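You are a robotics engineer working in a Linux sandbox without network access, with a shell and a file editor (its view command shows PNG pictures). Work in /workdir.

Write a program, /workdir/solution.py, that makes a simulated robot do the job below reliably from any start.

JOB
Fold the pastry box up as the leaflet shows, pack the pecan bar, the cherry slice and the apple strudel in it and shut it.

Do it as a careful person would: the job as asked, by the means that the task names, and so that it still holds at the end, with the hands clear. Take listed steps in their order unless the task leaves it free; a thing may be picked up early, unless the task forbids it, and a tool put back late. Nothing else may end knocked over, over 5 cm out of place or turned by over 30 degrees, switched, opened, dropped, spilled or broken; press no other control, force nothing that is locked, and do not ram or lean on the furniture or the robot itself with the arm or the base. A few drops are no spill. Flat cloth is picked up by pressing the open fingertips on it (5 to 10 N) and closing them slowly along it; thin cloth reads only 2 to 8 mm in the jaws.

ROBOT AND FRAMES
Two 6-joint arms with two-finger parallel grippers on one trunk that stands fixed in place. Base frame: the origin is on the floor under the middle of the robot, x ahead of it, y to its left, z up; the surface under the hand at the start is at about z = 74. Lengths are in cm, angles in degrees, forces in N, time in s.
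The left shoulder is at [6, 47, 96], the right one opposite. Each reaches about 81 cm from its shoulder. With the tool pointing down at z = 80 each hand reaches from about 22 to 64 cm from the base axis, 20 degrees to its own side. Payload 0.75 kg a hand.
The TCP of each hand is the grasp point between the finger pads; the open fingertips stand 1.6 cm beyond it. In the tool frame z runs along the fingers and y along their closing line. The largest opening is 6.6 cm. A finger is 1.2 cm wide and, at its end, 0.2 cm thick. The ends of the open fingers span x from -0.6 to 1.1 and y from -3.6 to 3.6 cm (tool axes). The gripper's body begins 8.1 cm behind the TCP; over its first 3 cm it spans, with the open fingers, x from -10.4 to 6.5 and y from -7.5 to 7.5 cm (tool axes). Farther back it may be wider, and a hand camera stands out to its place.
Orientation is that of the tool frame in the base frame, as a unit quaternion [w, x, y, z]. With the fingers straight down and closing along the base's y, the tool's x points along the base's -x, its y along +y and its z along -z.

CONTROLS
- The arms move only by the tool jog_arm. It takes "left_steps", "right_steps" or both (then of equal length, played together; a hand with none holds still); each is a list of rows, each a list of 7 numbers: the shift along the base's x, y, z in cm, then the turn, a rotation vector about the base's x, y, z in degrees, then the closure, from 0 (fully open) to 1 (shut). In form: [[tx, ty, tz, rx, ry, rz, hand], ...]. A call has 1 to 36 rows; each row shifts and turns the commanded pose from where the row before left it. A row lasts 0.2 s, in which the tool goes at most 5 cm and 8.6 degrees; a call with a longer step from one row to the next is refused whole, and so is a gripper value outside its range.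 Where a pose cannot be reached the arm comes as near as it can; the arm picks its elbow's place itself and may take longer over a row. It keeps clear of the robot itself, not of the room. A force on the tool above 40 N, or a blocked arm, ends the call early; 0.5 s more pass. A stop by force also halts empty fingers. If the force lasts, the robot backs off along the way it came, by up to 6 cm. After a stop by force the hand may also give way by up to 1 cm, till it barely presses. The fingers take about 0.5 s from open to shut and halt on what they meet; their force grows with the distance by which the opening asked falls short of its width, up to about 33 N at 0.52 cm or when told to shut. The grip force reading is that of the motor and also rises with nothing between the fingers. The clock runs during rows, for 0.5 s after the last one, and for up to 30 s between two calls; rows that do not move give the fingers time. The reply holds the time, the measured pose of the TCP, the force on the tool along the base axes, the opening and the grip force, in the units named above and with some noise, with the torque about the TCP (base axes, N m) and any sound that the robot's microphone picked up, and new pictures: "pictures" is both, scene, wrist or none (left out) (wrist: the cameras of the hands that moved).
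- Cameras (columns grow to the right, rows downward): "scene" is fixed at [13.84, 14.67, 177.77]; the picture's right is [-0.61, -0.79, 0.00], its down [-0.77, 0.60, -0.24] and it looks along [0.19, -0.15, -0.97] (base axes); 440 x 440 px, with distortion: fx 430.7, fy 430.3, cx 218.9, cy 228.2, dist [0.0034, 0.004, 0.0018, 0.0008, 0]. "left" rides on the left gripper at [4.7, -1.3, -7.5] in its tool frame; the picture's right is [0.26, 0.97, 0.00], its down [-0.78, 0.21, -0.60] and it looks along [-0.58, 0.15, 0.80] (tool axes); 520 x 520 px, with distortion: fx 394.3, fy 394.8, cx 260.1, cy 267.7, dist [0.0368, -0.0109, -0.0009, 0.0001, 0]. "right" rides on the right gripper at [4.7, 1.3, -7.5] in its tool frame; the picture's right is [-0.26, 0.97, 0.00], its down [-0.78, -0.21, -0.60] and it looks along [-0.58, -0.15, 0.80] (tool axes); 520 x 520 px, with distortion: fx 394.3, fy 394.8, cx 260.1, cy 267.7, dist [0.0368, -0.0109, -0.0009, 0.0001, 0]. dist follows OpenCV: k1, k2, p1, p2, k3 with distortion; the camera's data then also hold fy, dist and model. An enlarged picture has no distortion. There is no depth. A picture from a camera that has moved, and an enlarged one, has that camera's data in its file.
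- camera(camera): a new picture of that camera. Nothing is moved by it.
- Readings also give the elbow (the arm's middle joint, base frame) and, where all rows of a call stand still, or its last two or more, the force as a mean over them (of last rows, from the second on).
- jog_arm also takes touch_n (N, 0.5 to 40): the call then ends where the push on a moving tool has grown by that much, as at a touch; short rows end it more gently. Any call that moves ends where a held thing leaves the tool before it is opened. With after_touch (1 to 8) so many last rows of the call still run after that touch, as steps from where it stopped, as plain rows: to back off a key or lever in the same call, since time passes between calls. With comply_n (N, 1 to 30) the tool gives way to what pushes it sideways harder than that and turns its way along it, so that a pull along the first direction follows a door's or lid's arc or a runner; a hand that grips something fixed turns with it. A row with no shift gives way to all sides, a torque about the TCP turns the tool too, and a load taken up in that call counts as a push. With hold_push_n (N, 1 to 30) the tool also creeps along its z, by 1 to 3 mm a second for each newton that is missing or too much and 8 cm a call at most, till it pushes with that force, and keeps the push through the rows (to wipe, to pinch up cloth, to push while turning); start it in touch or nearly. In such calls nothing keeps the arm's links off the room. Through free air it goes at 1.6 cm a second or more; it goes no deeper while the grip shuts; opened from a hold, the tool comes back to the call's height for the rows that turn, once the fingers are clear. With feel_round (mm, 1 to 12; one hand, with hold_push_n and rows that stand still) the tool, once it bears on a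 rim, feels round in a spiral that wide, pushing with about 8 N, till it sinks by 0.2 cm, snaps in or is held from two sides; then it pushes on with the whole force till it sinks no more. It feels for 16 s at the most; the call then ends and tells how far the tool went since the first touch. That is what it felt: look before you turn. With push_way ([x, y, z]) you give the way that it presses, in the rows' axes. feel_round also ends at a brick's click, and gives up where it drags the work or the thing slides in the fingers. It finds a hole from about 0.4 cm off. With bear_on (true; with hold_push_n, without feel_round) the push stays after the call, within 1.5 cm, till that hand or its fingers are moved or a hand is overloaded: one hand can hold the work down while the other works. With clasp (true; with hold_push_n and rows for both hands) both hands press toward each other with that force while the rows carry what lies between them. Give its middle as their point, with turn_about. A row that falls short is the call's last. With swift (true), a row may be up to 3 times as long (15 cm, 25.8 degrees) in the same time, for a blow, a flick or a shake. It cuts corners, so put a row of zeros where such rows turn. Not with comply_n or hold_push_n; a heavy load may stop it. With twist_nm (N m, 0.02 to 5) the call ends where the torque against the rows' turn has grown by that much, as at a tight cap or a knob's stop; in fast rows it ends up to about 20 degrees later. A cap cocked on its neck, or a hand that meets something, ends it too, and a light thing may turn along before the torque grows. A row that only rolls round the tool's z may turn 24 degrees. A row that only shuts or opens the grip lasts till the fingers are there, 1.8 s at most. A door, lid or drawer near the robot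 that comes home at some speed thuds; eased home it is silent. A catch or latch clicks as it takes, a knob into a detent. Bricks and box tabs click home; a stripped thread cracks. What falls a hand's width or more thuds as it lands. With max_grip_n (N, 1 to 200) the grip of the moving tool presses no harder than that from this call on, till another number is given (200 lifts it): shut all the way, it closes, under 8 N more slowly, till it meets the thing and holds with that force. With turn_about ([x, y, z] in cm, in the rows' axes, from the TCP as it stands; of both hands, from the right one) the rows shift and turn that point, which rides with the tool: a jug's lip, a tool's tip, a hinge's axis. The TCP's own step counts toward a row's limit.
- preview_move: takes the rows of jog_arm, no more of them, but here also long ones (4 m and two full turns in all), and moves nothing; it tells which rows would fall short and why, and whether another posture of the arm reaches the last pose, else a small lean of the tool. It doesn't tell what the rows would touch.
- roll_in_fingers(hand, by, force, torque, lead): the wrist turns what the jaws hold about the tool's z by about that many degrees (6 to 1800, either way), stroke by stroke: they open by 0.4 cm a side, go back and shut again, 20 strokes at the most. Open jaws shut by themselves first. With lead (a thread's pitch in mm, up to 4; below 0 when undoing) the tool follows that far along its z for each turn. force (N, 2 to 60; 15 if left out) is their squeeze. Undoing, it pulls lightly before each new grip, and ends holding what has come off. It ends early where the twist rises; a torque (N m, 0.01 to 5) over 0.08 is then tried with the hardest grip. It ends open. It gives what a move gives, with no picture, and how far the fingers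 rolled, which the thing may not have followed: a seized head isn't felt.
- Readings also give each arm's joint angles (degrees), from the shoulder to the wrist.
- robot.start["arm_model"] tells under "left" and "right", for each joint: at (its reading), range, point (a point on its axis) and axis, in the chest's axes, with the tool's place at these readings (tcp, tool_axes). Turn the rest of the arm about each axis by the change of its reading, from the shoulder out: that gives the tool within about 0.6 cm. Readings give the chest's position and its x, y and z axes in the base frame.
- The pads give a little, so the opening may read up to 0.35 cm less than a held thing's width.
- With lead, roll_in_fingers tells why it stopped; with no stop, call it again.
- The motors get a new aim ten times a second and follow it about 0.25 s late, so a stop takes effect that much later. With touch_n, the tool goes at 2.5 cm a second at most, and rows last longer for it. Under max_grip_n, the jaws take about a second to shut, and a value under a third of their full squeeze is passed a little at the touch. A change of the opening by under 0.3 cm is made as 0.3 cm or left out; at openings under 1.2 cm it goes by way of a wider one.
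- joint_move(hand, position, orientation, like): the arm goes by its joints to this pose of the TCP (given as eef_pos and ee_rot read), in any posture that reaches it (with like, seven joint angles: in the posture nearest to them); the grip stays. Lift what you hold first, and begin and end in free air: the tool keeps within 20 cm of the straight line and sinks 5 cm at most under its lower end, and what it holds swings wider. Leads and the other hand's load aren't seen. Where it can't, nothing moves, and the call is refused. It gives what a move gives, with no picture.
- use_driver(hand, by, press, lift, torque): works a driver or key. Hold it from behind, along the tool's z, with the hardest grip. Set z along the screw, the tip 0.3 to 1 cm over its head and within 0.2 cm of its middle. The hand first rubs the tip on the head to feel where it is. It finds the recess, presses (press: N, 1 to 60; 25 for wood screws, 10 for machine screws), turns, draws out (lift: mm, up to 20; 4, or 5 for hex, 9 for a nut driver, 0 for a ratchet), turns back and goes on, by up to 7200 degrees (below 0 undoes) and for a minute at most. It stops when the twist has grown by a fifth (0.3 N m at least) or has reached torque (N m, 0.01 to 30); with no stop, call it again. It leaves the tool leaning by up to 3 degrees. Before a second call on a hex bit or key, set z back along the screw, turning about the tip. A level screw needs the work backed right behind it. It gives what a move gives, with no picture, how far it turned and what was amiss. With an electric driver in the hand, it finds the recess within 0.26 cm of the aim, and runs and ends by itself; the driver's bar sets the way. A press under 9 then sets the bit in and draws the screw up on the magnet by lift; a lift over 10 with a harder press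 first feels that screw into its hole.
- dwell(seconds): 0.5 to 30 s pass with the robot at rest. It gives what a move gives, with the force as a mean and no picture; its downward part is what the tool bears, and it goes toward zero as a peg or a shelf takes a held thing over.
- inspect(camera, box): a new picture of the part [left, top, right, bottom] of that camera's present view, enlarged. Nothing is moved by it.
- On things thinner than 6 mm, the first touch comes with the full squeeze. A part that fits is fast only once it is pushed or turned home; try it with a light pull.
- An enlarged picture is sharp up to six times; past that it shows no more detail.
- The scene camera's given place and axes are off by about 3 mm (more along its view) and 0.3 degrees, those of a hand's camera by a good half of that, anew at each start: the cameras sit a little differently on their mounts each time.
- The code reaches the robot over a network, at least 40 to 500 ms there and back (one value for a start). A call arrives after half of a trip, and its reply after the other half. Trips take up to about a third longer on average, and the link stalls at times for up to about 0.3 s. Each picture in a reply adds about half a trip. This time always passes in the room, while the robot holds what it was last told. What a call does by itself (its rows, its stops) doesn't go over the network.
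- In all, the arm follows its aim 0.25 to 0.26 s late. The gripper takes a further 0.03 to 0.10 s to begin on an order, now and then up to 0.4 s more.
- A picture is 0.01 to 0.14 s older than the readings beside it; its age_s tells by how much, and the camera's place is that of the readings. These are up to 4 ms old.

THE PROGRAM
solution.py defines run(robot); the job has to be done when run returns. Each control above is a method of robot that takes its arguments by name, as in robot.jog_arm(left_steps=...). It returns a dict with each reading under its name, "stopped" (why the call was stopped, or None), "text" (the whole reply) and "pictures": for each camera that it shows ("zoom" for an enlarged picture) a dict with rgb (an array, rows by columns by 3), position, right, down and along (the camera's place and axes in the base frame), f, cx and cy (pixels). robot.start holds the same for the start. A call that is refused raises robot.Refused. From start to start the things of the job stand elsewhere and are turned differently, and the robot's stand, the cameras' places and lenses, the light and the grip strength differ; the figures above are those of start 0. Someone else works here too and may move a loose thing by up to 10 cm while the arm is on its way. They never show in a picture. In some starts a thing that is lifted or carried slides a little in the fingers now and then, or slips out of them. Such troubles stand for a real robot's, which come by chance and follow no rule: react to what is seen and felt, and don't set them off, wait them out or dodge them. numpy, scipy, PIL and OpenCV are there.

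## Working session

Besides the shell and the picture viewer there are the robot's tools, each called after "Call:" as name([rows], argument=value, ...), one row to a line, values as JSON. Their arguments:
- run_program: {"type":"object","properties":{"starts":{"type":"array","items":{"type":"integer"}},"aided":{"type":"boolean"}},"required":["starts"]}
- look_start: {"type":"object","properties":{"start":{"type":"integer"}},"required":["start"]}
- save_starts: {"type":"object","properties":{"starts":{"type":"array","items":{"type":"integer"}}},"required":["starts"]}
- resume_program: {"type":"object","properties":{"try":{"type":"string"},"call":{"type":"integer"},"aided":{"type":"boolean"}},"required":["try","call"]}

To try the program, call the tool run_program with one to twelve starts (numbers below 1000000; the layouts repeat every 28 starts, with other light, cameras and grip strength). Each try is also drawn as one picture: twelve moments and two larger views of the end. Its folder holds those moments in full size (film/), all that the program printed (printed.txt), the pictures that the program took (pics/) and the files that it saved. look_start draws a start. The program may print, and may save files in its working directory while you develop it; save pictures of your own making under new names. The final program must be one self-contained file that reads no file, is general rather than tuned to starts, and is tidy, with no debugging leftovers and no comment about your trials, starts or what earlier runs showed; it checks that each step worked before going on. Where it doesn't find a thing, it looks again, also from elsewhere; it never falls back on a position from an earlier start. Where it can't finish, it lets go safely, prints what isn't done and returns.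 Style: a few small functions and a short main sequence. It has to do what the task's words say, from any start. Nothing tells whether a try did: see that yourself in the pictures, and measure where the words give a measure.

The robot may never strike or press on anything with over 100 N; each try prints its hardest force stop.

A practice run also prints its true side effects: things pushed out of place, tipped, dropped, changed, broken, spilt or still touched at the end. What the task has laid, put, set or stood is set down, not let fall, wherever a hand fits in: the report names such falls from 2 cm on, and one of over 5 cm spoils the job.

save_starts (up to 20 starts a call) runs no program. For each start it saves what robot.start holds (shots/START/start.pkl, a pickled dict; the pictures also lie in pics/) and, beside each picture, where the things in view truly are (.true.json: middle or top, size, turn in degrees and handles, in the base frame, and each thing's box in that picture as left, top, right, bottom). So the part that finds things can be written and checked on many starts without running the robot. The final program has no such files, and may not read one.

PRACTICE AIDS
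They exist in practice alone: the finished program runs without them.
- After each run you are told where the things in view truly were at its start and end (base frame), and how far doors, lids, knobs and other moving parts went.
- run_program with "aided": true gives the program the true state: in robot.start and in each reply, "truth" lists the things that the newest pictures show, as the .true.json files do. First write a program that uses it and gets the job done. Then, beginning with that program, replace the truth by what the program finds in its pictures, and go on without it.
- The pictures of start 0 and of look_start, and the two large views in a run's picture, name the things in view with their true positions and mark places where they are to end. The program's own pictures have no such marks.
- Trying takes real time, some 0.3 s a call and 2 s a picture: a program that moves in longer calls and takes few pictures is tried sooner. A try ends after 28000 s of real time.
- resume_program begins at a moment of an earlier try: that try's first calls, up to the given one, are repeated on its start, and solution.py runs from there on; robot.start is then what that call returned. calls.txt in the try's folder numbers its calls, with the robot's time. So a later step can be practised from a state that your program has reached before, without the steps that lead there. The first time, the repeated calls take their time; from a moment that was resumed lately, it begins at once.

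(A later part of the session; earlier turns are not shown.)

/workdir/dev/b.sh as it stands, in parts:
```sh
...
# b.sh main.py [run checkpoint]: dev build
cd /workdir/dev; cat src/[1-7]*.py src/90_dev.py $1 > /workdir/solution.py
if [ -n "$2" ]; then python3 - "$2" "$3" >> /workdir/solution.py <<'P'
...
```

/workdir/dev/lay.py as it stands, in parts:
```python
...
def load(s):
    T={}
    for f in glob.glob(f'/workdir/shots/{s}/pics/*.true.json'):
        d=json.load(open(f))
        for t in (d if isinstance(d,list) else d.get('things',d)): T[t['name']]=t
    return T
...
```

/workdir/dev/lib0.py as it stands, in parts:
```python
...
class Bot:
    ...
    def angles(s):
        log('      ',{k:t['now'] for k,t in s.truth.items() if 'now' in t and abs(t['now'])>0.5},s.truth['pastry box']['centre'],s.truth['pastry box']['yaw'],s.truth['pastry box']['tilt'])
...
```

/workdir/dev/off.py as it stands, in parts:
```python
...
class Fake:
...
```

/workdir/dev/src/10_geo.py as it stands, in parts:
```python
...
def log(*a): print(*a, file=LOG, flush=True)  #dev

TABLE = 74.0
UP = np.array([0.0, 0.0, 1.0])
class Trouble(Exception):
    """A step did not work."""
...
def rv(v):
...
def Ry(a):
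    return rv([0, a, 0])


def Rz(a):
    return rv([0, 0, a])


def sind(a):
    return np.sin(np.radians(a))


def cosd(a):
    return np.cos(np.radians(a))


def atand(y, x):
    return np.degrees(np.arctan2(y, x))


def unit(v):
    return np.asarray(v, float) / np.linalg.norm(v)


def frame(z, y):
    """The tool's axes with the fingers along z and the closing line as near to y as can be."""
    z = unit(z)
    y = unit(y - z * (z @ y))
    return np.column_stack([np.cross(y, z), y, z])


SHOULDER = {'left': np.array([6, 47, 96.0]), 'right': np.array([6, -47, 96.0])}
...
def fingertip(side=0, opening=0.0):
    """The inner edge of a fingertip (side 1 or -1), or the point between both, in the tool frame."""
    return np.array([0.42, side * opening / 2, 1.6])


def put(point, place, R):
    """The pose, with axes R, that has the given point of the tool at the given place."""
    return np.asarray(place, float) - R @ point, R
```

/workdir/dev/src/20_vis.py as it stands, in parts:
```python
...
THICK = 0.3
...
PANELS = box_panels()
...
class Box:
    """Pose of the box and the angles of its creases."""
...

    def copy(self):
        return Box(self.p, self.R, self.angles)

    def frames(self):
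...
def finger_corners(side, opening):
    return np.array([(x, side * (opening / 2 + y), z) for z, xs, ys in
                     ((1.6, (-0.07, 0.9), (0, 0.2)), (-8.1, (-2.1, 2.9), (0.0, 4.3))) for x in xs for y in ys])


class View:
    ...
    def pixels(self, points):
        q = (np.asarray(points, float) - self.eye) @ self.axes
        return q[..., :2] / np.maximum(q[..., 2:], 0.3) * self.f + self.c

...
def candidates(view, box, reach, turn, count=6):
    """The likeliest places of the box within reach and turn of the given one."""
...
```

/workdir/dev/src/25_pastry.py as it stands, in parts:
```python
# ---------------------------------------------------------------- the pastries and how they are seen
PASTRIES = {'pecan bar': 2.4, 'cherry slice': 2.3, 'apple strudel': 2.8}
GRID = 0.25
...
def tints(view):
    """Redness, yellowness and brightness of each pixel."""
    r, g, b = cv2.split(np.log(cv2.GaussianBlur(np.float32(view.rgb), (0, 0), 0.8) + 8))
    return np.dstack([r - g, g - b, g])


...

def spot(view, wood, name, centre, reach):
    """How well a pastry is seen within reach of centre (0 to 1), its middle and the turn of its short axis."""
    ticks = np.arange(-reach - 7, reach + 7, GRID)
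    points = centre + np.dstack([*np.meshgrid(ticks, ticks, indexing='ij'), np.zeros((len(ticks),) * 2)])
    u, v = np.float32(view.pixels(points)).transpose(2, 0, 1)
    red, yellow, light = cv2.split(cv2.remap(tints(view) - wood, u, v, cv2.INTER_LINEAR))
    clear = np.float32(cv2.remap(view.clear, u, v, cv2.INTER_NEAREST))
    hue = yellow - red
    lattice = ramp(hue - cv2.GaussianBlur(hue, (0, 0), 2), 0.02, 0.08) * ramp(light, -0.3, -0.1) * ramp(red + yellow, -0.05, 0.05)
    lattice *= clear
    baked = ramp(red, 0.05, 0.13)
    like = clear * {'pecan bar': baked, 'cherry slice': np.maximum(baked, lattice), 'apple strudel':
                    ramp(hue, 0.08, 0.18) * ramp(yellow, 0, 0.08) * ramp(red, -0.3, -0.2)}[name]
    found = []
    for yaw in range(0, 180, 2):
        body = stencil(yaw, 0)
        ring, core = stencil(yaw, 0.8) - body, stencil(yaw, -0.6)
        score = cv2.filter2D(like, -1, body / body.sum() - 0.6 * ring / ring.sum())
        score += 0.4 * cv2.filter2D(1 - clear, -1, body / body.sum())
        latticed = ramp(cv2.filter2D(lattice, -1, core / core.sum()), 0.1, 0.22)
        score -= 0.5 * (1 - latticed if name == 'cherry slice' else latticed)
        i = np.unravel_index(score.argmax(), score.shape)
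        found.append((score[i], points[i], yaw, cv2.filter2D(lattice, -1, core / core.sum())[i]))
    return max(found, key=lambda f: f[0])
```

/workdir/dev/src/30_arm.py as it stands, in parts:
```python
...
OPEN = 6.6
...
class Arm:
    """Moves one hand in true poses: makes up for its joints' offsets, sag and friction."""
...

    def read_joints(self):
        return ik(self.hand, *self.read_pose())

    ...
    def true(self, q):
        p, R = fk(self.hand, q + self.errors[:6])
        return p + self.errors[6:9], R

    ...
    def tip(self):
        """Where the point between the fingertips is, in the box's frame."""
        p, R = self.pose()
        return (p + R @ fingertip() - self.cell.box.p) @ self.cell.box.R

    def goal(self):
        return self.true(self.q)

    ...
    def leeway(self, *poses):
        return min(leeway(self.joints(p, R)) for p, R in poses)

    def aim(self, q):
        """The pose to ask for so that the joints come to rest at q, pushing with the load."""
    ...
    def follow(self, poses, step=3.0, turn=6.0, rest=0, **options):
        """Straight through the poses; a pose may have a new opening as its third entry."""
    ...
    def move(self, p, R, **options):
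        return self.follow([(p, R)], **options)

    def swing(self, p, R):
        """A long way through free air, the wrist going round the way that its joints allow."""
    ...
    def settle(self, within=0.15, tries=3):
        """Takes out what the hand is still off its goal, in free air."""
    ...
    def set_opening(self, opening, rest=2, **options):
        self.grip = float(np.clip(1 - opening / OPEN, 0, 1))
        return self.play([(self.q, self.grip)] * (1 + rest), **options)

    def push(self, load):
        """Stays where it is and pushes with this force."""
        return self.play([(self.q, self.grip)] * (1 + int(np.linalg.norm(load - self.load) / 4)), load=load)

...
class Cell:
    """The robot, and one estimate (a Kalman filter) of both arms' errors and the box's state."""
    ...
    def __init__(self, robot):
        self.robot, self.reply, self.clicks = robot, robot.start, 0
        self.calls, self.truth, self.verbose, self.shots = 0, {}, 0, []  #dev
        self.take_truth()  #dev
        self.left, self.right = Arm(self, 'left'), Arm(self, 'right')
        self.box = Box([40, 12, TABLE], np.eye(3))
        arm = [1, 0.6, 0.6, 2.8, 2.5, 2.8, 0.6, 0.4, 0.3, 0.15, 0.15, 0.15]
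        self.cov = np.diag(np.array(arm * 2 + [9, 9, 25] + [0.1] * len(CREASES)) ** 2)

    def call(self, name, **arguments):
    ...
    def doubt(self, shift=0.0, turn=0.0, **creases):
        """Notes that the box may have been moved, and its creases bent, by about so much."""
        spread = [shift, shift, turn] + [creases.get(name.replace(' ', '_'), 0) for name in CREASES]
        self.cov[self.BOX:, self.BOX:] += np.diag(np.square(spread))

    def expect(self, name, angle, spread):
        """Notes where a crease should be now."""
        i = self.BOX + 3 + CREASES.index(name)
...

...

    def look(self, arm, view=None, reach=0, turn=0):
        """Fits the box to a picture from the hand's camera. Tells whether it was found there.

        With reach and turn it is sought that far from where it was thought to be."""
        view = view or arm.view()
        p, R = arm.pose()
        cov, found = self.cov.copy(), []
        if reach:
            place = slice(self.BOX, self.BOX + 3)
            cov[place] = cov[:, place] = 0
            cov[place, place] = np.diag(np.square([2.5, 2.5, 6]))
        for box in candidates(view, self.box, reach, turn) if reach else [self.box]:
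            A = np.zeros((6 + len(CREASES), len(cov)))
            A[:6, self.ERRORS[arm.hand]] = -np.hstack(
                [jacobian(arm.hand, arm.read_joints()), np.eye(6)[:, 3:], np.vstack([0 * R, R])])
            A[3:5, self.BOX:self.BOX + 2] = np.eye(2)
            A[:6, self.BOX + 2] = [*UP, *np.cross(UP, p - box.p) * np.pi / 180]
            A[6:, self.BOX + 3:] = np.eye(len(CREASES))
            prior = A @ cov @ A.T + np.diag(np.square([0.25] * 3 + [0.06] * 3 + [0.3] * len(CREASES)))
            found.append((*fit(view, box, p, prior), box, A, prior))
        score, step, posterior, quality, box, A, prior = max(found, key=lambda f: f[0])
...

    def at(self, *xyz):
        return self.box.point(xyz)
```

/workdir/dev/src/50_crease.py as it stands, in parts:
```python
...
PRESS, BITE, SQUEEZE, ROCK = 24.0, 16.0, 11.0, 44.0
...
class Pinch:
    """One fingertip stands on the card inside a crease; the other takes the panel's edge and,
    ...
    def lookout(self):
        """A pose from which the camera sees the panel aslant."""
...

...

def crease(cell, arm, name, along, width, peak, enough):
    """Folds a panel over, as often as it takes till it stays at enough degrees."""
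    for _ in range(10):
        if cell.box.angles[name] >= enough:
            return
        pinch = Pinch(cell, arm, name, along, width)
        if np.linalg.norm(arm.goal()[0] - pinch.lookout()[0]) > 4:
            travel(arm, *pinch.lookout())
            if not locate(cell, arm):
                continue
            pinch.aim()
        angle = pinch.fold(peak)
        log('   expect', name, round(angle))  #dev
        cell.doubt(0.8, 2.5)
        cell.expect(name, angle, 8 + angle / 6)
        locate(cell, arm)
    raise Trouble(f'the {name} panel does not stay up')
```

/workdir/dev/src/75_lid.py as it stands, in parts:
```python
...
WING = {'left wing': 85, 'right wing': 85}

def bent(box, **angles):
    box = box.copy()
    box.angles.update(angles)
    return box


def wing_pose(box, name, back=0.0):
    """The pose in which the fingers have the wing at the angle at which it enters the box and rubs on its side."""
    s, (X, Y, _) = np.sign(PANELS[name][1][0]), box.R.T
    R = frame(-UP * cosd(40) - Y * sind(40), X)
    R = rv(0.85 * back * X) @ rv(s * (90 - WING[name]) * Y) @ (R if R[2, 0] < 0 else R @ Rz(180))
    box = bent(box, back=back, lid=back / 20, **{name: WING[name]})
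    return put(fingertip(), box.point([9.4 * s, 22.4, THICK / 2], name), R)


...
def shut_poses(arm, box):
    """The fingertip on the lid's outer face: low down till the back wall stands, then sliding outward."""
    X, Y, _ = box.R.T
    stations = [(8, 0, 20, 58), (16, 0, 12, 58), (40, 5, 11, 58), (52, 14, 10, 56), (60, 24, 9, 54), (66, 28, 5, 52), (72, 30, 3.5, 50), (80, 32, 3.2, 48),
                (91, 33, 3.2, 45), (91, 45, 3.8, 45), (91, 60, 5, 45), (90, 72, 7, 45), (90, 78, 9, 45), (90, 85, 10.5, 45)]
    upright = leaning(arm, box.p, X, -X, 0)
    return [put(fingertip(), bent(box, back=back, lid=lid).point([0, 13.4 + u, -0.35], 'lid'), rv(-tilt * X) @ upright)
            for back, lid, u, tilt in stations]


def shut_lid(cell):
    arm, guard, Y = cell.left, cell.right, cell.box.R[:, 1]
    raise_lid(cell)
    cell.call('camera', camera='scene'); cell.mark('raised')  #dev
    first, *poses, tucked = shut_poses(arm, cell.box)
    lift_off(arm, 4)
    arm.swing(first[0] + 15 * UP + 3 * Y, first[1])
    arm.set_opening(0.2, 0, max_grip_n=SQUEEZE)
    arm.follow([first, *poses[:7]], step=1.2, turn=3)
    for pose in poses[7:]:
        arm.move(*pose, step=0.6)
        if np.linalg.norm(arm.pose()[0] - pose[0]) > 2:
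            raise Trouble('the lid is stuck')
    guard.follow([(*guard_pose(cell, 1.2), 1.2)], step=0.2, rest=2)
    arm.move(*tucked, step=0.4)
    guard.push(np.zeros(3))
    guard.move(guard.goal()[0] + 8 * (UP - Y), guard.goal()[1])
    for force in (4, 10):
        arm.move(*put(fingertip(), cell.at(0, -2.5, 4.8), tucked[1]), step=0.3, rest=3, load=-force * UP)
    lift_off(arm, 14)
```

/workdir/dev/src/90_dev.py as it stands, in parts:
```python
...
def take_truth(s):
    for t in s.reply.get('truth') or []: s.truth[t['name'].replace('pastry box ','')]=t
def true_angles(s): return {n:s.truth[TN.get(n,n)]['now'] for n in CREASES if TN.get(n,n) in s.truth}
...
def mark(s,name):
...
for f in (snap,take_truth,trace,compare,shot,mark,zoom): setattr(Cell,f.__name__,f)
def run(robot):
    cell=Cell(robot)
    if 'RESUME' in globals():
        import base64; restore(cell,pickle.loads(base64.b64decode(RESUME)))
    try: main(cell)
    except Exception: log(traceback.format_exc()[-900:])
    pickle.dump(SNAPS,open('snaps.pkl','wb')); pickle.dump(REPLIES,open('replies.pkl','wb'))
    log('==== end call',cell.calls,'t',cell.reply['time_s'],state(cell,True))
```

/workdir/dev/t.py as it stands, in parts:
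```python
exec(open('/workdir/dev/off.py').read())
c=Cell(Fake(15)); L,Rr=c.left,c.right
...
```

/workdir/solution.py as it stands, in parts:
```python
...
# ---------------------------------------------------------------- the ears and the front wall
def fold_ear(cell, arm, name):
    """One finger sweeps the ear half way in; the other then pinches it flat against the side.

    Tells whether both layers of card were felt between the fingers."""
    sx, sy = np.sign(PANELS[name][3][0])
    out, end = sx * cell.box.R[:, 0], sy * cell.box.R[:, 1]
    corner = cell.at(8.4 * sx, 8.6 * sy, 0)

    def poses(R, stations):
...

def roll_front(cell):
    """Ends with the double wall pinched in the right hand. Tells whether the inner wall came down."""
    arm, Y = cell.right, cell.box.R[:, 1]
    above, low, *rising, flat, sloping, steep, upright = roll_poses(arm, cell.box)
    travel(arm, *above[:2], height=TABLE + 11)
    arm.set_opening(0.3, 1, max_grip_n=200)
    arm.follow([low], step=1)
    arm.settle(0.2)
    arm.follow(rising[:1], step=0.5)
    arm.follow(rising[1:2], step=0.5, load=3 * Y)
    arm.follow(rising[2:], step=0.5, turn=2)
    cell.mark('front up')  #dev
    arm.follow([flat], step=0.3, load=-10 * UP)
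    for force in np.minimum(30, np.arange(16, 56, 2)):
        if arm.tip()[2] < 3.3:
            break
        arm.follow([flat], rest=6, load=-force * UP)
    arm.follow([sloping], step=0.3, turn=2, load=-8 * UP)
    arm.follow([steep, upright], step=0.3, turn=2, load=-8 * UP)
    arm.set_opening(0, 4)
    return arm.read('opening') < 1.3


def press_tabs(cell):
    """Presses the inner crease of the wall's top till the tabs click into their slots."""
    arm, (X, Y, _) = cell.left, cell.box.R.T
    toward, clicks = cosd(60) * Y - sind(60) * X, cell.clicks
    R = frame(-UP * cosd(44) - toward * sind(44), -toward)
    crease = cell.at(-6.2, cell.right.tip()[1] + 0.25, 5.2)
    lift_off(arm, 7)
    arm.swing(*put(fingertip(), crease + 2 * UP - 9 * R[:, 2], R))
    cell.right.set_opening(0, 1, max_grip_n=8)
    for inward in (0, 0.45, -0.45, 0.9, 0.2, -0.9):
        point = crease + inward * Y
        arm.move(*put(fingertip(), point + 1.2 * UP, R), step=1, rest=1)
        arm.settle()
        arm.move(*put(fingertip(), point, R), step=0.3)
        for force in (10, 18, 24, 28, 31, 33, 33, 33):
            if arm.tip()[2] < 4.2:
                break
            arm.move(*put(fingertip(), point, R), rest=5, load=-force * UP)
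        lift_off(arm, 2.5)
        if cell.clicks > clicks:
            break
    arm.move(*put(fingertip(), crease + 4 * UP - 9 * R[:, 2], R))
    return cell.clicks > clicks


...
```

```bash
cd /workdir/dev; cp -r src src_old; python3 - <<'E'
import re
def sub(f,a,b,n=1):
    s=open(f).read(); assert a in s,(f,a); open(f,'w').write(s.replace(a,b) if n==0 else s.replace(a,b,n))
f='src/25_pastry.py'
sub(f,"""        found.append((score[i], points[i], yaw, cv2.filter2D(lattice, -1, core / core.sum())[i]))
    return max(found, key=lambda f: f[0])""","""        found.append((score[i], points[i], yaw))
    score, middle, yaw = max(found, key=lambda f: f[0])
    log('   spot', name, round(float(score), 2), middle[:2], yaw, HOOK.pastry(name, view, middle, yaw))  #dev
    return (middle, yaw) if score > least else None""")
sub(f,'''def spot(view, wood, name, centre, reach):
    """How well a pastry is seen within reach of centre (0 to 1), its middle and the turn of its short axis."""''','''def spot(view, wood, name, centre, reach, least=0.62):
    """The middle of a pastry and the turn of its short axis, if it is seen within reach of centre.

    Its colours are judged against those of the table's wood."""''')
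f='src/20_vis.py'
sub(f,"""    def copy(self):
        return Box(self.p, self.R, self.angles)
""","""    def bent(self, angles):
        return Box(self.p, self.R, {**self.angles, **angles})

    def yaw(self):
        return atand(self.R[1, 0], self.R[0, 0])
""")
f='src/30_arm.py'
sub(f,'''    def look(self, arm, view=None, reach=0, turn=0):
        """Fits the box to a picture from the hand's camera. Tells whether it was found there.

        With reach and turn it is sought that far from where it was thought to be."""
        view = view or arm.view()''','''    def look(self, arm, maybe=(), reach=0, turn=0):
        """Fits the box to a picture from the hand's camera. Tells whether it was found there.

        maybe lists other angles that its creases may have. With reach and turn it is sought
        that far from where it was thought to be."""
        view = arm.view()''')
sub(f,"""        for box in candidates(view, self.box, reach, turn) if reach else [self.box]:
""","""        places = candidates(view, self.box, reach, turn) if reach else [self.box]
        for box in [place.bent(angles) for place in places for angles in ({}, *maybe)]:
""")
sub(f,"""        self.robot, self.reply, self.clicks = robot, robot.start, 0
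""","""        self.robot, self.reply, self.clicks = robot, robot.start, 0
        self.wood = self.tray = None
""")
sub(f,"""    def at(self, *xyz):
        return self.box.point(xyz)
""","""    def at(self, *xyz):
        return self.box.point(xyz)

    def in_box_frame(self, point):
        return (point - self.box.p) @ self.box.R
""")
sub(f,"return (p + R @ fingertip() - self.cell.box.p) @ self.cell.box.R","return self.cell.in_box_frame(p + R @ fingertip())")
sub('src/90_dev.py',"def run(robot):\n    cell=Cell(robot)","""class HOOK:
    cell=None
    def pastry(name,view,middle,yaw):
        t=HOOK.cell.truth.get(name); im=view.rgb.copy()
        cv2.polylines(im,[np.int32(view.pixels(middle+np.array([(1.95,5,0),(1.95,-5,0),(-1.95,-5,0),(-1.95,5,0)])@Rz(yaw).T))],True,(0,0,255))
        cv2.imwrite(f'fit_{HOOK.cell.calls:04d}.jpg',im[...,::-1])
        return t and f"err {(middle-t['centre'])[:2].round(1)} {(yaw-t['yaw']+90)%180-90:.0f} z{t['centre'][2]} tilt{t['tilt']}"
def run(robot):
    cell=HOOK.cell=Cell(robot)""")
E
cat > src/40_fold.py <<'E'


# ---------------------------------------------------------------- looking and travelling
SAFE = TABLE + 14
AHEAD, LEFT = np.eye(3)[:2]


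def travel(arm, p, R, height=SAFE):
    """Up, across and down to the pose."""
    p0, R0 = arm.goal()
    if p0[2] < height - 1:
        arm.move(np.array([*p0[:2], height]), R0)
    arm.swing(np.array([*p[:2], max(p[2], height)]), R)
    if p[2] < height:
        arm.move(p, R)


def homeward(arm, point):
    return unit((SHOULDER[arm.hand] - point) * [1, 1, 0])


def leaning(arm, point, closing, toward, tilt):
    """Tool axes: leaning by tilt toward a direction, the hand's camera on the side of its shoulder."""
    R = frame(-UP * cosd(tilt) - toward * sind(tilt), closing)
    return R if np.cross(R[:, 1], -UP) @ homeward(arm, point) > 0 else R @ Rz(180)


def easiest(arm, choices, poses, ease=16):
    """The first choice whose poses are reached with ease, or else the one that comes nearest to that."""
    rooms = [min(ease, arm.leeway(*[pose[:2] for pose in poses(choice)])) for choice in choices]
    if max(rooms) < 1:
        raise Trouble(f'the {arm.hand} hand cannot reach')
    return choices[int(np.argmax(rooms))]


def posture(arm, points, closing, toward=None, least=0):
    """The most upright tool axes with which the fingertips reach all the points with ease."""
    toward = homeward(arm, points[0]) if toward is None else toward
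    choices = [leaning(arm, points[0], closing, toward, tilt) for tilt in range(least, 50, 2)]
    return easiest(arm, choices, lambda R: [put(fingertip(), p + z * UP, R) for p in points for z in (0, 9)])


def overlook(point, heading, distance, lean=15):
    """A pose from which the hand's camera, turned toward heading, has the point in its clear middle."""
    R = Rz(heading) @ Ry(lean) @ frame(-UP, LEFT)
    p, R = put(np.array([4.7, 0, -7.5]) + distance * unit([-0.45, 0, 0.89]), point, R)
    return p + UP * max(0, TABLE + 11 - p[2]), R


def survey(arm, point, distance=30, veer=0):
    """Takes the open hand to where its camera has a good view of the point."""
    heading = atand(*-homeward(arm, point)[1::-1]) + veer
    views = [overlook(point, heading, distance, lean) for lean in range(15, -36, -3)]
    travel(arm, *easiest(arm, views, lambda pose: [pose], 15))
    if arm.read('opening') < OPEN - 0.4:
        arm.set_opening(OPEN)


def park(arm):
    place = np.array([30, 34 if arm.hand == 'left' else -34, TABLE + 28])
    travel(arm, place, leaning(arm, place, LEFT, AHEAD, 0))


def find_blank(cell):
    arm = cell.left
    for place, heading in (((40, 20), -10), ((38, 22), -60), ((45, 10), 20)):
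        travel(arm, *overlook([*place, TABLE], heading, 42))
        if cell.look(arm, reach=22, turn=60):
            return
    raise Trouble('the blank was not found')


def locate(cell, arm, maybe=()):
    """Updates the box from where the hand is. If it is not where it was, seeks it; then tells False."""
    cell.doubt(0.1, 0.2)
    if cell.look(arm, maybe):
        return True
    for veer in (0, -35, 35):
        survey(arm, cell.at(0, 3, 0), 38, veer)
        if cell.look(arm, maybe, reach=13, turn=32):
            return False
    raise Trouble('the box was lost from sight')


def inspect(cell, arm, x, y, distance=28, veer=0, maybe=()):
    """Looks at this part of the box."""
    for _ in range(3):
        survey(arm, cell.at(x, y, 2), distance, veer)
        if locate(cell, arm, maybe):
            return
    raise Trouble('the box cannot be made out')


def see_pastry(cell, name, point, distance):
    point = np.array([*point[:2], TABLE + 1.6])
    survey(cell.right, point, distance)
    view = cell.right.view()
    if cell.wood is None:
        cell.wood = np.median(tints(view)[view.clear > 0], 0)
    return spot(view, cell.wood, name, point, distance / 2)


def find_pastry(cell, name, near=None):
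    """Its middle and turn, seen from right above: first near the given place, then all over the table."""
    wide = [(place, 44) for place in ((43, -24), (36, -12), (53, -16), (35, -36), (53, -35), cell.box.p)]
    for point, distance in wide if near is None else [(near, 28)] + wide:
        found = see_pastry(cell, name, point, distance)
        if found and (distance > 28 or np.linalg.norm(found[0][:2] - point[:2]) > 4):
            found = see_pastry(cell, name, found[0], 28)
        if found:
            return found
    raise Trouble(f'the {name} was not found')


# ---------------------------------------------------------------- moving and holding the box
def press_on(arm, point, R, force):
    """Sets the shut fingertips on the point and pushes down."""
    travel(arm, *put(fingertip(), point + 8 * UP, R), height=TABLE + 11)
    arm.set_opening(0.2, max_grip_n=SQUEEZE)
    arm.move(*put(fingertip(), point + UP, R), step=1.5)
    arm.settle(0.25)
    arm.move(*put(fingertip(), point, R), step=0.4)
    arm.push(-force * UP)


def lift_off(arm, height=9):
    arm.push(np.zeros(3))
    p, R = arm.goal()
    arm.move(p + height * UP, R, step=1.5)


def clear_of_tray(cell, front, places):
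    """The first of the places (x, y, yaw) at which the box, reaching this far to its front, is off the tray."""
    middle, turn = cell.tray
    tray = middle + np.array([(a, b, 0) for a in range(-12, 13) for b in range(-8, 9)]) @ Rz(turn).T
    for x, y, yaw in places:
        X, Y, _ = ((tray - [x, y, 0]) @ Rz(yaw)).T
        if not ((np.abs(X) < 13) & (Y > -front)).any():
            break
    return Box([x, y, TABLE], Rz(yaw), cell.box.angles)


def slide(cell, shift):
    """Drags the flat blank with a fingertip."""
    arm, start = cell.left, cell.at(0, 8, THICK) + 2 * unit(shift)
    R = posture(arm, [start, start + shift], LEFT)
    press_on(arm, start, R, 10)
    arm.move(*put(fingertip(), start + shift, R), step=0.8, load=-10 * UP + 3 * unit(shift))
    lift_off(arm)
    cell.box.p += shift
    cell.doubt(1.5, 6)


def carry(cell, goal):
    """Takes the box by its left side and slides it to the goal."""
    arm, box = cell.left, cell.box
    start, end = (b.point([-11.2, 3, THICK / 2], 'left') for b in (box, goal))
    turn = goal.R @ box.R.T
    choices = [leaning(arm, start, box.R[:, 0], box.R[:, 1], tilt) for tilt in range(0, 44, 2)]
    R = easiest(arm, choices, lambda R: [put(fingertip(), point + z * UP, S) for z in (0, 9)
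                                         for point, S in ((start, R), (end, turn @ R))])
    travel(arm, *put(fingertip(), start + 8 * UP, R))
    arm.follow([(*put(fingertip(), start + 3 * UP, R), 4), put(fingertip(), start, R)], step=1)
    arm.set_opening(0, 3, max_grip_n=15)
    arm.move(*put(fingertip(), start + 0.4 * UP, R))
    arm.move(*put(fingertip(), end + 0.3 * UP, turn @ R), step=1, turn=2.5, rest=1)
    p, S = arm.goal()
    arm.set_opening(4)
    lift_off(arm)
    box.R = S @ R.T @ box.R
    box.p += (p + S @ fingertip() - box.point([-11.2, 3, THICK / 2], 'left')) * [1, 1, 0]
    cell.doubt(1, 3, left=2)


def place_box(cell, goal, look_at=0):
    for _ in range(4):
        if np.linalg.norm(cell.box.p - goal.p) < 1.2 and abs(cell.box.yaw() - goal.yaw()) < 4:
            return
        carry(cell, goal)
        inspect(cell, cell.left, 0, look_at, 30)
    raise Trouble('the box does not come to where it is needed')


def hold(cell, holder, arm, y):
    """One hand holds the base down from its own end of the box; the other then looks at its work."""
    s = 1 if holder.hand == 'left' else -1
    for _ in range(3):
        point = cell.at(0, 6 * s, THICK)
        toward = unit(s * cell.box.R[:, 1] + homeward(holder, point))
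        press_on(holder, point, posture(holder, [point], cell.box.R[:, 0], toward, 28), 22)
        inspect(cell, arm, 0, y)
        if np.linalg.norm(holder.tip() - [0, 6 * s, THICK]) < 2.5:
            return
        lift_off(holder)
    raise Trouble('the box cannot be held down')
E
python3 - <<'E'
def sub(f,a,b,n=1):
    s=open(f).read(); assert a in s,(f,a); open(f,'w').write(s.replace(a,b) if n==0 else s.replace(a,b,n))
f='/workdir/dev/src/50_crease.py'
s=open(f).read(); s=s[:s.index('def crease(')]
s+='''def crease(cell, name, along, width, peak, enough):
    """The left hand folds a panel over, as often as it takes till it stays at enough degrees."""
    arm = cell.left
    for _ in range(10):
        if cell.box.angles[name] >= enough:
            return
        pinch = Pinch(cell, arm, name, along, width)
        if np.linalg.norm(arm.goal()[0] - pinch.lookout()[0]) > 4:
            travel(arm, *pinch.lookout())
            arm.set_opening(OPEN, 1)
            if not locate(cell, arm):
                continue
            pinch.aim()
        angle = pinch.fold(peak)
        log('   expect', name, round(angle))  #dev
        cell.doubt(0.8, 2.5)
        cell.expect(name, angle, 8 + angle / 6)
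        locate(cell, arm, [{name: pinch.angle}])
        if pinch.angle >= 30:
            peak = min(180, peak + np.clip((enough + 2 - cell.box.angles[name]) / 0.62, 0, 8))
    raise Trouble(f'the {name} panel does not stay up')
'''
open(f,'w').write(s)
E
cat > src/60_walls.py <<'E'


# ---------------------------------------------------------------- the ears and the front wall
def fold_ear(cell, arm, name):
    """One finger sweeps the ear half way in; the other then pinches it flat against the side.

    Tells whether both layers of card were felt between the fingers."""
    sx, sy = np.sign(PANELS[name][3][0])
    out, end = sx * cell.box.R[:, 0], sy * cell.box.R[:, 1]
    corner = cell.at(8.4 * sx, 8.6 * sy, 0)

    def poses(R, stations):
        return [(*put(fingertip(), corner + (inner + outer) / 2 * out + beyond * end + z * UP, R), outer - inner)
                for inner, outer, beyond, z in stations]
    sweep = [(x - 5.6, x, y, 1.2) for x, y in ((3, 3.7), (0.3, 3.7), (-1.4, 3.7), (-2.6, 2.9), (-3.4, 1.4), (-3.5, -0.6))]
    change = [(-8.8, -3.2, 4.2, 1.6), (-1.7, 3.9, 5.4, 2)]
    pinch = [(-1.7, 3.4, 2.6, 2), (-2.7, 2.4, 0.6, 2), (-2.7, 2.4, -1.2, 2), (-2.4, 1.1, -2.8, 2), (-0.6, 0.6, -2.8, 2)]
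    choices = [rv(-aside * cell.box.R[:, 1]) @ leaning(arm, corner, out, end, tilt)
               for aside in (0, 4, 8, 12) for tilt in range(26, 44, 2)]
    R = easiest(arm, choices, lambda R: poses(R, sweep + change + pinch), 10)
    p = poses(R, sweep)[0][0]
    travel(arm, p + 6 * UP, R, height=TABLE + 9)
    arm.set_opening(5.6, 0, max_grip_n=SQUEEZE)
    arm.move(p + UP, R, step=1.5)
    arm.settle(0.25)
    arm.follow(poses(R, sweep), step=0.8, rest=1)
    arm.follow(poses(R, change), step=1.5)
    arm.follow(poses(R, pinch[:3]), step=0.8)
    arm.follow(poses(R, pinch[3:]), step=0.25)
    arm.set_opening(0, 4)
    felt = arm.read('opening')
    log('felt', name, felt)  #dev
    arm.follow(poses(R, [(-3, 1.4, -2.8, 2)]), step=0.25, rest=1)
    arm.follow(poses(R, [(-3.2, 2.4, 3, 2), (-3.2, 2.4, 4, 8)]), step=1.2)
    cell.expect(name, 92, 12)
    cell.doubt(0.3, 1.5, **{PANELS[name][0]: 3})
    return 0.45 < felt < 1.2


def fold_ears(cell, arm, holder, end):
    """Folds both ears at one end in. The holder stays on the base."""
    y = 9 if end == 'back' else -9
    hold(cell, holder, arm, y)
    for name in (f'left {end} ear', f'right {end} ear'):
        for _ in range(3):
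            fold_ear(cell, arm, name)
            inspect(cell, arm, 0, y, maybe=[{name: 10}, {name: 50}])
            if cell.box.angles[name] > 78:
                break
        else:
            raise Trouble(f'the {name} does not stay in')


# Angles of the front, its top and its inner wall; the hand's tilt; Y of the finger behind the wall.
ROLL = ((20, 11, 50, 32, -19), (45, 10, 48, 30, -17), (66, 9, 46, 30, -14), (77, 12, 60, 30, -11),
        (80, 12, 84, 30, -10.1), (84, 22, 112, 25, -9.5), (88, 38, 124, 13, -9.2), (90, 58, 116, 4, -9.2))


def roll_poses(arm, box, stages):
    """Two poses that bring the leading finger to the inner wall, then those that roll the wall over."""
    X, Y, _ = box.R.T
    if box.angles['front'] < 20:
        low = box.point([3, -18.4, 0], 'inner') * [1, 1, 0] + (TABLE + 0.7) * UP
        stations = [(low + ahead * Y + up * UP, 33, 0.3) for ahead, up in ((-1.3, 6), (-1.3, 0), (-0.3, 0), (1.1, 1.3))]
    else:
        stations = [(box.point([3, -17.6, -off], 'inner') + up * UP, 30, 5) for off, up in ((2.5, 4), (1.5, 0))]
    for front, top, inner, tilt, behind in stages:
        tip = box.bent({'front': front, 'top': top, 'inner': inner}).point([3, -17.6, 0], 'inner')
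        stations.append((tip, tilt, np.clip(((tip - box.p) @ Y - behind) / cosd(tilt), 0.3, 6)))

    def poses(upright):
        lead = fingertip(np.sign(upright[:, 1] @ Y), 1) * [0, 1, 0]
        return [(*put(fingertip() + opening * lead, tip, rv(tilt * X) @ upright), opening)
                for tip, tilt, opening in stations]
    return poses(easiest(arm, [leaning(arm, box.p, Y, -X, aside) for aside in range(0, 22, 2)], poses, 8))


def reach_front(arm, above, near):
    travel(arm, *above[:2], height=TABLE + 11)
    arm.set_opening(above[2], 1, max_grip_n=200)
    arm.follow([near], step=1)
    arm.settle(0.2)


def lift_front(cell):
    """Bends the front up by its inner wall, so that it stays about half way."""
    arm = cell.right
    for _ in range(3):
        above, low, touching, lifting, *rising = roll_poses(arm, cell.box, ROLL[:4])
        reach_front(arm, above, low)
        arm.follow([touching], step=0.5)
        arm.follow([lifting], step=0.5, load=3 * cell.box.R[:, 1])
        arm.follow(rising, step=0.5, turn=2)
        arm.follow([rising[1], (rising[1][0] + 2 * UP - 4 * cell.box.R[:, 1], rising[1][1])], step=1, load=np.zeros(3))
        flat = dict(cell.box.angles)
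        for name, angle, spread in (('front', 42, 10), ('top', 6, 5), ('inner', 35, 10)):
            cell.expect(name, angle, spread)
        cell.doubt(0.3, 1.5)
        inspect(cell, arm, 0, -11, 28, 25, maybe=[flat])
        if cell.box.angles['front'] >= 20:
            return
    raise Trouble('the front wall does not come up')


def roll_front(cell):
    """Rolls the inner wall over the ears and pinches the double wall. Tells whether that came together."""
    arm = cell.right
    above, near, *rising, flat, sloping, steep, upright = roll_poses(arm, cell.box, ROLL[2:])
    reach_front(arm, above, near)
    arm.follow(rising, step=0.5, turn=2, load=3 * cell.box.R[:, 1])
    arm.follow([flat], step=0.3, load=-10 * UP)
    for force in np.minimum(30, np.arange(16, 56, 2)):
        if arm.tip()[2] < 3.3:
            break
        arm.follow([flat], rest=6, load=-force * UP)
    else:
        return False
    arm.follow([sloping], step=0.3, turn=2, load=-8 * UP)
    arm.follow([steep, upright], step=0.3, turn=2, load=-8 * UP)
    arm.set_opening(0, 4)
    return 0.5 < arm.read('opening') < 1.3


def press_tabs(cell):
    """Presses the inner crease of the wall's top till the tabs click into their slots, then presses it flat."""
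    arm, (X, Y, _) = cell.left, cell.box.R.T
    toward, clicks = cosd(60) * Y - sind(60) * X, cell.clicks
    R = frame(-UP * cosd(44) - toward * sind(44), -toward)
    ridge = cell.at(-6.2, cell.right.tip()[1] + 0.25, 5.2)
    lift_off(arm, 7)
    arm.swing(*put(fingertip(), ridge + 2 * UP - 9 * R[:, 2], R))
    cell.right.set_opening(0, 1, max_grip_n=8)
    for inward in (0, 0.45, -0.45, 0.9, 0.2, -0.9):
        point = ridge + inward * Y
        arm.move(*put(fingertip(), point + 1.2 * UP, R), step=1, rest=1)
        arm.settle()
        arm.move(*put(fingertip(), point, R), step=0.3)
        for force in (10, 18, 24, 28, 31, 33, 33, 33, 33):
            if arm.tip()[2] < 4.2:
                break
            home = 0.3 * Y * (cell.clicks > clicks)
            arm.move(*put(fingertip(), point + home, R), rest=5, load=-force * UP)
        lift_off(arm, 2.5)
        if cell.clicks > clicks:
            break
    arm.move(*put(fingertip(), ridge + 4 * UP - 9 * R[:, 2], R))
    return cell.clicks > clicks


def lock_front(cell):
    """Rolls the front wall over the ears and locks its tabs."""
    arm = cell.right
    for _ in range(3):
        hold(cell, cell.left, arm, -9)
        locked = roll_front(cell) and press_tabs(cell)
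        arm.push(np.zeros(3))
        arm.set_opening(max(3, arm.read('opening') + 1))
        lift_off(arm)
        if cell.left.load.any():
            lift_off(cell.left)
        cell.doubt(0.6, 2)
        if locked:
            for name in ('front', 'top', 'inner', 'left', 'right', 'left front ear', 'right front ear'):
                cell.expect(name, 89, 1)
            return
        park(cell.left)
        for name, angle in (('front', 50), ('top', 25), ('inner', 65)):
            cell.expect(name, angle, 15)
        cell.doubt(left=4, right=4)
        inspect(cell, arm, 0, -9, 28, 25, maybe=[{'front': 88, 'top': 30, 'inner': 110}])
    raise Trouble('the tabs of the front wall do not lock')
E
cat > src/70_pack.py <<'E'


# ---------------------------------------------------------------- packing
PAD, SOFT = np.array([0.42, 0, 1.0]), 3.5
# Where each pastry is lowered and where it is laid, across the box; the cherry slice moves the pecan bar up.
LANES = {'pecan bar': (3.9, 3.9), 'cherry slice': (-1.5, 0.55), 'apple strudel': (-4.4, -4.4)}


def pastry_axes(cell, name, middle, yaw):
    """The tool's axes for taking the pastry and for laying it lengthwise in the box."""
    arm, (X, Y, _) = cell.right, cell.box.R.T
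    lane = cell.at(LANES[name][0], 0, 2)
    choices = []
    for roll in (0, 6, -6, 12, -12, 18, -18):
        for tilt in range(0, 41, 4):
            lay = leaning(arm, lane, X, -Y, tilt)
            choices += [(Rz(yaw + flip) @ Ry(roll) @ cell.box.R.T @ lay, lay) for flip in (0, 180)]
    return easiest(arm, choices, lambda axes: [put(PAD, point + z * UP, R) for z in (0, 7)
                                               for point, R in zip((middle, lane), axes)], 10)


def take_pastry(cell, name, middle, yaw):
    """Grips the pastry softly, unless a last look misses it. Gives the tool's axes for laying it."""
    arm = cell.right
    R, lay = pastry_axes(cell, name, middle, yaw)
    p = put(PAD, middle + 3 * UP, R)[0]
    travel(arm, p + R @ [2.5, 0, -7], R, height=TABLE + 11)
    found = spot(arm.view(), cell.wood, name, middle, 3, 0.5)
    if not found or np.linalg.norm(found[0] - middle) > 2 or abs(sind(found[1] - yaw)) > 0.25:
        return None
    across = Rz(yaw)[:, 0]
    point = middle + across * (across @ (found[0] - middle))
    point[2] = TABLE + 0.4 + PASTRIES[name] - 0.7
    in_box = np.abs(cell.in_box_frame(point)[:2]).max() < 8
    arm.follow([(*put(PAD, point + 3.5 * UP, R), 4.9 if in_box else 6)], step=1.5)
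    arm.settle(0.2)
    arm.move(*put(PAD, point, R), step=0.7)
    arm.set_opening(0, 6, max_grip_n=SOFT)
    return lay


def lay_pastry(cell, name, R):
    """Carries what the right hand holds to its lane and sets it down, as long as it is felt in the fingers."""
    arm, (p0, R0), width = cell.right, cell.right.goal(), cell.right.read('opening')
    lowered, laid = LANES[name]

    def pose(x, z):
        return put(PAD, cell.at(x, 0.2, THICK + PASTRIES[name] - 0.7 + z), R)

    def held(done=True):
        return done and 2.3 < arm.read('opening') < 4.6
    if held() and held(arm.move(p0 + 6.5 * UP, R0, step=1.2)) and held(arm.swing(*pose(lowered, 6.5))):
        cell.doubt(0.1, 0.2)
        if cell.look(arm):
            arm.move(*pose(lowered, 3.2), step=1.2)
            arm.settle(0.15)
            if held() and held(arm.move(*pose(lowered, 0.3), step=0.6)):
                arm.follow([pose(laid, 0.3), pose(laid, 0)], step=0.3)
        else:
            arm.swing(p0 + 6.5 * UP, R0)
            arm.move(p0, R0, step=0.7)
    arm.set_opening(max(width, 3.4) + 0.7, 3)
    lift_off(arm, 8)


def pack(cell, name):
    """Takes the pastry from wherever it lies till it is seen lying in its lane."""
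    near = cell.tray[0]
    for attempt in range(6):
        middle, yaw = find_pastry(cell, name, near)
        X, Y, _ = cell.in_box_frame(middle)
        if abs(X - LANES[name][1]) < 1.1 and abs(Y) < 2.6 and abs(sind(yaw - cell.box.yaw())) < 0.16:
            return
        if attempt:
            inspect(cell, cell.right, 0, 0)
        lay = take_pastry(cell, name, middle, yaw)
        if lay is not None:
            lay_pastry(cell, name, lay)
        near = cell.at(*cell.right.tip())
    raise Trouble(f'the {name} does not come to lie in the box')
E
python3 - <<'E'
def sub(f,a,b,n=1):
    s=open(f).read(); assert a in s,(f,a); open(f,'w').write(s.replace(a,b) if n==0 else s.replace(a,b,n))
f='/workdir/dev/src/75_lid.py'
sub(f,'''def bent(box, **angles):
    box = box.copy()
    box.angles.update(angles)
    return box


''','')
sub(f,"box = bent(box, back=back, lid=back / 20, **{name: WING[name]})","box = box.bent({'back': back, 'lid': back / 20, name: WING[name]})")
sub(f,"bent(box, back=back, lid=lid)","box.bent({'back': back, 'lid': lid})")
sub(f,"    cell.call('camera', camera='scene'); cell.mark('raised')  #dev\n","    cell.mark('raised')  #dev\n")
E
cat > src/78_main.py <<'E'


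# ---------------------------------------------------------------- the job
def get_bearings(cell):
    """Finds the blank and the tray; seeing the blank from several sides shows each arm's errors."""
    find_blank(cell)
    inspect(cell, cell.left, 0, 10, 30, -30)
    park(cell.left)
    inspect(cell, cell.right, 0, -5, 34)
    inspect(cell, cell.right, 0, -8, 24, 30)
    cell.tray = find_pastry(cell, 'cherry slice')
    park(cell.right)


def fold_sides(cell):
    for _ in range(4):
        x, y, _ = cell.at(-12.9, 0, 0)
        if x > 26 and y > 11:
            break
        inspect(cell, cell.left, 0, 8)
        slide(cell, np.array([max(0, 28 - x), max(0, 14 - y), 0]))
        inspect(cell, cell.left, 0, 0, 32)
    crease(cell, 'left', 0, 4.5, 134, 70)
    place_box(cell, clear_of_tray(cell, 21.5, [(39, y, -11) for y in np.arange(14.5, 22, 0.5)]))
    crease(cell, 'right', 3, 4.5, 134, 70)


def fold_all_ears(cell):
    """The inner wall is raised a little first, while the hand that does it has room there."""
    crease(cell, 'inner', 0, 5.0, 100, 12)
    inspect(cell, cell.left, 0, 9)
    fold_ears(cell, cell.left, cell.right, 'back')
    lift_off(cell.right)
    park(cell.right)
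    fold_ears(cell, cell.right, cell.left, 'front')


def fold_front(cell):
    lift_front(cell)
    cell.mark('lifted')  #dev
    park(cell.right)
    lift_off(cell.left)
    place_box(cell, clear_of_tray(cell, 14, [(37, y, -3) for y in np.arange(10, 15, 0.5)]))
    cell.mark('placed')  #dev
    lock_front(cell)
    park(cell.right)


def crease_lid(cell):
    inspect(cell, cell.left, 0, 0)
    place_box(cell, clear_of_tray(cell, 11.5, [(41.5, y, 12 - 3 * y) for y in np.arange(4, 11, 0.5)]), 10)
    crease(cell, 'flap', 0, 3.7, 170, 89)
    for wing in WING:
        crease(cell, wing, 23, 3.7, 150, 83)
    park(cell.left)


def pack_pastries(cell):
    inspect(cell, cell.right, 0, 0)
    for name in LANES:
        pack(cell, name)


def shut_box(cell):
    inspect(cell, cell.right, 0, 0)
    park(cell.right)
    inspect(cell, cell.left, 0, 22, 34)
    shut_lid(cell)
    park(cell.right)
    park(cell.left)


STEPS = (get_bearings, fold_sides, fold_all_ears, fold_front, crease_lid, pack_pastries, shut_box)
E
cat > dry.py <<'E'
exec(open('/workdir/dev/off.py').read())
# kinematic dry run: perfect arms, perfect sight
def dry(n,verbose=0):
    f=Fake(n); c=HOOK.cell=Cell(f); th=f.th; stat={}; cur=['']
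    t=th['pastry box']; P={k:(np.array([*th[k]['centre'][:2],75.6]),th[k]['yaw']) for k in PASTRIES if k in th}
    if len(P)<3:
        import lay; 
        k=list(P)[0]; i=list(PASTRIES).index(k)
        for j,m in enumerate(PASTRIES): P.setdefault(m,(P[k][0]+7.4*(j-i)*Rz(P[k][1])[:,0],P[k][1]))
    body=np.array([(x,y,z) for z in(-8.1,-11) for x,y in((2.9,7.5),(2.9,-7.5),(-2.1,7.5),(-2.1,-7.5),(6.5,3),(6.5,-3),(-10.4,3),(-10.4,-3))])
    def note(k,v):
        import inspect as I
        names=[fr.function for fr in I.stack(0) if fr.function in('slide','carry','crease','fold_ear','lift_front','roll_front','press_tabs','hold','take_pastry','lay_pastry','shut_lid','survey','park')]
        key=(k,names[0] if names else cur[0]); stat[key]=min(stat.get(key,99),v)
    def play(arm,path,load=None,**o):
        lw=min(leeway(q) for q,_ in path); note('lee',lw)
        if lw<-1: raise Trouble(f'{arm.hand} reach {lw:.0f} {path[int(np.argmin([leeway(q) for q,_ in path]))][0].round()}')
        st=pa=99
        for q,g in path[::2]+path[-1:]:
            p,R=arm.true(q); w=6.6*(1-g); pts=np.vstack([body]+[finger_corners(s,w)[:4]*(1-t)+t*np.array([(x,s*y,-8.1) for x in(-2.1,2.9) for y in(3,7.5)]) for s in(1,-1) for t in (0,.25,.5)])@R.T+p
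            st=min(st,np.maximum(pts[:,0]-17.5,pts[:,2]-82.8).min())
            if cur[0] not in('pack_pastries','shut_box'):
                for m,(mid,yaw) in P.items():
                    d=np.abs((pts-mid)@Rz(yaw))-[2,5,1.6]; pa=min(pa,d.max(1).min())
                d=np.abs((pts-P['cherry slice'][0]+1.1*UP)@Rz(P['cherry slice'][1]))-[12,8,.6]; pa=min(pa,d.max(1).min())
        note('stand',st); note('tray',pa)
        arm.q,arm.grip=path[-1]
        if load is not None: arm.load=load
        return True
    Arm.play=play; Arm.wake=lambda a:None; Arm.settle=lambda a,*k:None; Arm.read_joints=lambda a:a.q; Arm.view=lambda a:None
    def read(a,k):
        if k=='opening': return max(6.6*(1-a.grip),3.5 if cur[0]=='pack_pastries' else 0.7)
        return np.zeros(3)
    Arm.read=read
    def look(s,arm,maybe=(),reach=0,turn=0):
        if reach: s.box=Box([*t['centre'][:2],TABLE],Rz(t['yaw']))
        return True
    Cell.look=look; Cell.mark=lambda s,n:None; Cell.call=lambda s,*a,**k:None
    def fold(s,peak):
        s.arm.follow([s.pose(1,OPEN,6),s.pose(1,OPEN),s.pose(-3,OPEN),s.pose(ROCK,4),s.pose(ROCK,OPEN),s.pose(ROCK,OPEN,6),s.lookout()],turn=6)
        return 26 if s.name=='inner' else 75 if s.name in('left','right') else 92 if s.name=='flap' else 85
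    Pinch.fold=fold
    G=globals(); G['spot']=lambda v,w,name,centre,reach,least=0:P[name]; G['tints']=lambda v:0; c.wood=0
    lp=ORIG['lay_pastry']
    def lay_p(cell,name,R): lp(cell,name,R); P[name]=(cell.at(LANES[name][1],0,1.6),cell.box.yaw())
    G['lay_pastry']=lay_p
    tip0=ORIG['tip']; Arm.tip=lambda a: tip0(a)-(UP*2 if cur[0]=='fold_front' and a.hand=='right' else 0)
    def pt(cell): cell.clicks+=0; ORIG['press_tabs'](cell); return True
    G['press_tabs']=pt
    places=[]; cy=ORIG['carry']
    def car(cell,goal):
        b=cell.box; mid,yaw=P['cherry slice']; worst=99; out=np.array([(x,y,0) for x in np.arange(-8,8.1,2) for y in ([-18.7] if b.angles['front']<20 else [-12.3] if b.angles['front']<80 else [-9.1])])
        g=np.array([-9,3,0.])
        for u in np.linspace(0,1,11):
            R=Rz(b.yaw()+u*(goal.yaw()-b.yaw())); p=(1-u)*(b.p+b.R@g)+u*(goal.p+goal.R@g)-R@g
            worst=min(worst,(np.abs((out@R.T+p-mid)@Rz(yaw))[:,:2]-[12,8]).max(1).min())
        cy(cell,goal); places.append(f'({goal.p[0]:.0f},{goal.p[1]:.1f},{goal.yaw():.0f}|{worst:.1f})')
    G['carry']=car
    err=''
    for step in STEPS:
        cur[0]=step.__name__
        try: step(c)
        except Trouble as e: err=f'!!{cur[0]}: {e} '+','.join(fr.name for fr in traceback.extract_tb(e.__traceback__))[4:]; break
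    print(n,*places,' '.join(f'{k[0]}:{k[1]}={v:.1f}' for k,v in stat.items() if v<{'lee':6,'stand':.5,'tray':.6}[k[0]]),err)
ORIG={'lay_pastry':lay_pastry,'tip':Arm.tip,'press_tabs':press_tabs,'carry':carry}
A0=dict(Arm.__dict__)
for n in map(int,sys.argv[1:]) if sys.argv[1:] else range(28):
    Arm.read,Arm.read_joints=A0['read'],A0['read_joints']; dry(n)
E
sed -i 's/if not f.endswith(.80_main.py.): //' off.py; time python3 dry.py 15 12 2>&1 | tail
```

```text
15 (39,14.5,-11|8.3) (37,10.0,-3|10.3) (42,4.0,0|6.0) stand:press_tabs=0.3 
12 (39,19.5,-11|2.1) (37,12.0,-3|1.6) (42,8.5,-14|2.1) lee:crease=3.2 lee:fold_ear=5.0 tray:lift_front=0.5 stand:press_tabs=0.3 
real	0m2.536s
user	0m2.613s
sys	0m0.058s
```

```bash
cd /workdir/dev; python3 dry.py 2>&1 | tail -30 | sed 's/ stand:press_tabs=0.3//'
```

```text
0 (39,14.5,-11|5.5) (37,10.0,-3|7.8) (42,4.0,0|4.2) 
1 (39,16.0,-11|3.7) (37,10.0,-3|4.8) (42,4.5,-2|2.6) 
2 (39,14.5,-11|7.3) (37,10.0,-3|10.5) (42,4.0,0|8.7) 
3 (39,14.5,-11|17.4) (37,10.0,-3|18.8) (42,4.0,0|13.6) lee:crease=1.6 
4 (39,14.5,-11|10.0) (37,10.0,-3|14.2) (42,4.0,0|11.5) 
5 (39,14.5,-11|15.7) (37,10.0,-3|19.6) (42,4.0,0|16.0) 
6 (39,16.5,-11|4.7) (37,10.0,-3|5.2) (42,5.0,-3|2.5) 
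7 lee:crease=-3.9 !!fold_sides: left reach -4 [ 30.  74.  30.  24. 113. 125.] fold_sides,crease,fold,follow,play
8 (39,14.5,-11|3.5) (37,10.0,-3|4.9) (42,4.0,0|2.8) 
9 (39,14.5,-11|5.7) (37,10.0,-3|7.3) (42,4.0,0|6.1) 
10 (39,14.5,-11|12.7) (37,10.0,-3|14.7) (42,4.0,0|13.9) lee:crease=0.6 
11 (39,14.5,-11|6.4) (37,10.0,-3|8.6) (42,4.0,0|6.4) 
12 (39,19.5,-11|2.1) (37,12.0,-3|1.6) (42,8.5,-14|2.1) lee:crease=3.2 lee:fold_ear=5.0 tray:lift_front=0.5 
13 (39,19.5,-11|1.8) (37,12.5,-3|1.7) (42,8.5,-14|2.3) lee:crease=3.2 lee:fold_ear=5.0 
14 (39,14.5,-11|3.7) (37,10.0,-3|5.5) (42,4.0,0|3.5) 
15 (39,14.5,-11|8.3) (37,10.0,-3|10.3) (42,4.0,0|6.0) 
16 (39,14.5,-11|7.9) (37,10.0,-3|12.3) (42,4.0,0|7.3) lee:crease=6.0 
17 (39,14.5,-11|11.6) (37,10.0,-3|15.8) (42,4.0,0|11.2) 
18 lee:crease=-13.2 !!fold_sides: left reach -13 [ 39.  83.  11.  20. 125. -61.] fold_sides,crease,fold,follow,play
19 (39,20.5,-11|0.7) (37,13.5,-3|1.8) (42,9.0,-15|2.4) lee:crease=2.1 lee:fold_ear=3.4 tray:lift_front=-0.2 
20 (39,14.5,-11|10.5) (37,10.0,-3|13.8) (42,4.0,0|11.8) lee:crease=1.6 
21 lee:crease=-13.0 !!fold_sides: left reach -13 [ 35.  83.  11.  24. 123. -54.] fold_sides,crease,fold,follow,play
22 (39,14.5,-11|5.9) (37,10.0,-3|6.9) (42,4.0,0|4.5) 
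23 (39,14.5,-11|10.7) (37,10.0,-3|11.7) (42,4.0,0|10.0) 
24 (39,14.5,-11|8.1) (37,10.0,-3|10.4) (42,4.0,0|6.0) lee:crease=0.8 
25 (39,15.5,-11|3.7) (37,10.0,-3|5.4) (42,4.0,0|3.0) 
26 (39,14.5,-11|10.7) (37,10.0,-3|12.4) (42,4.0,0|9.9) lee:crease=4.6 
27 (39,14.5,-11|21.0) (37,10.0,-3|24.7) (42,4.0,0|23.7) 
```

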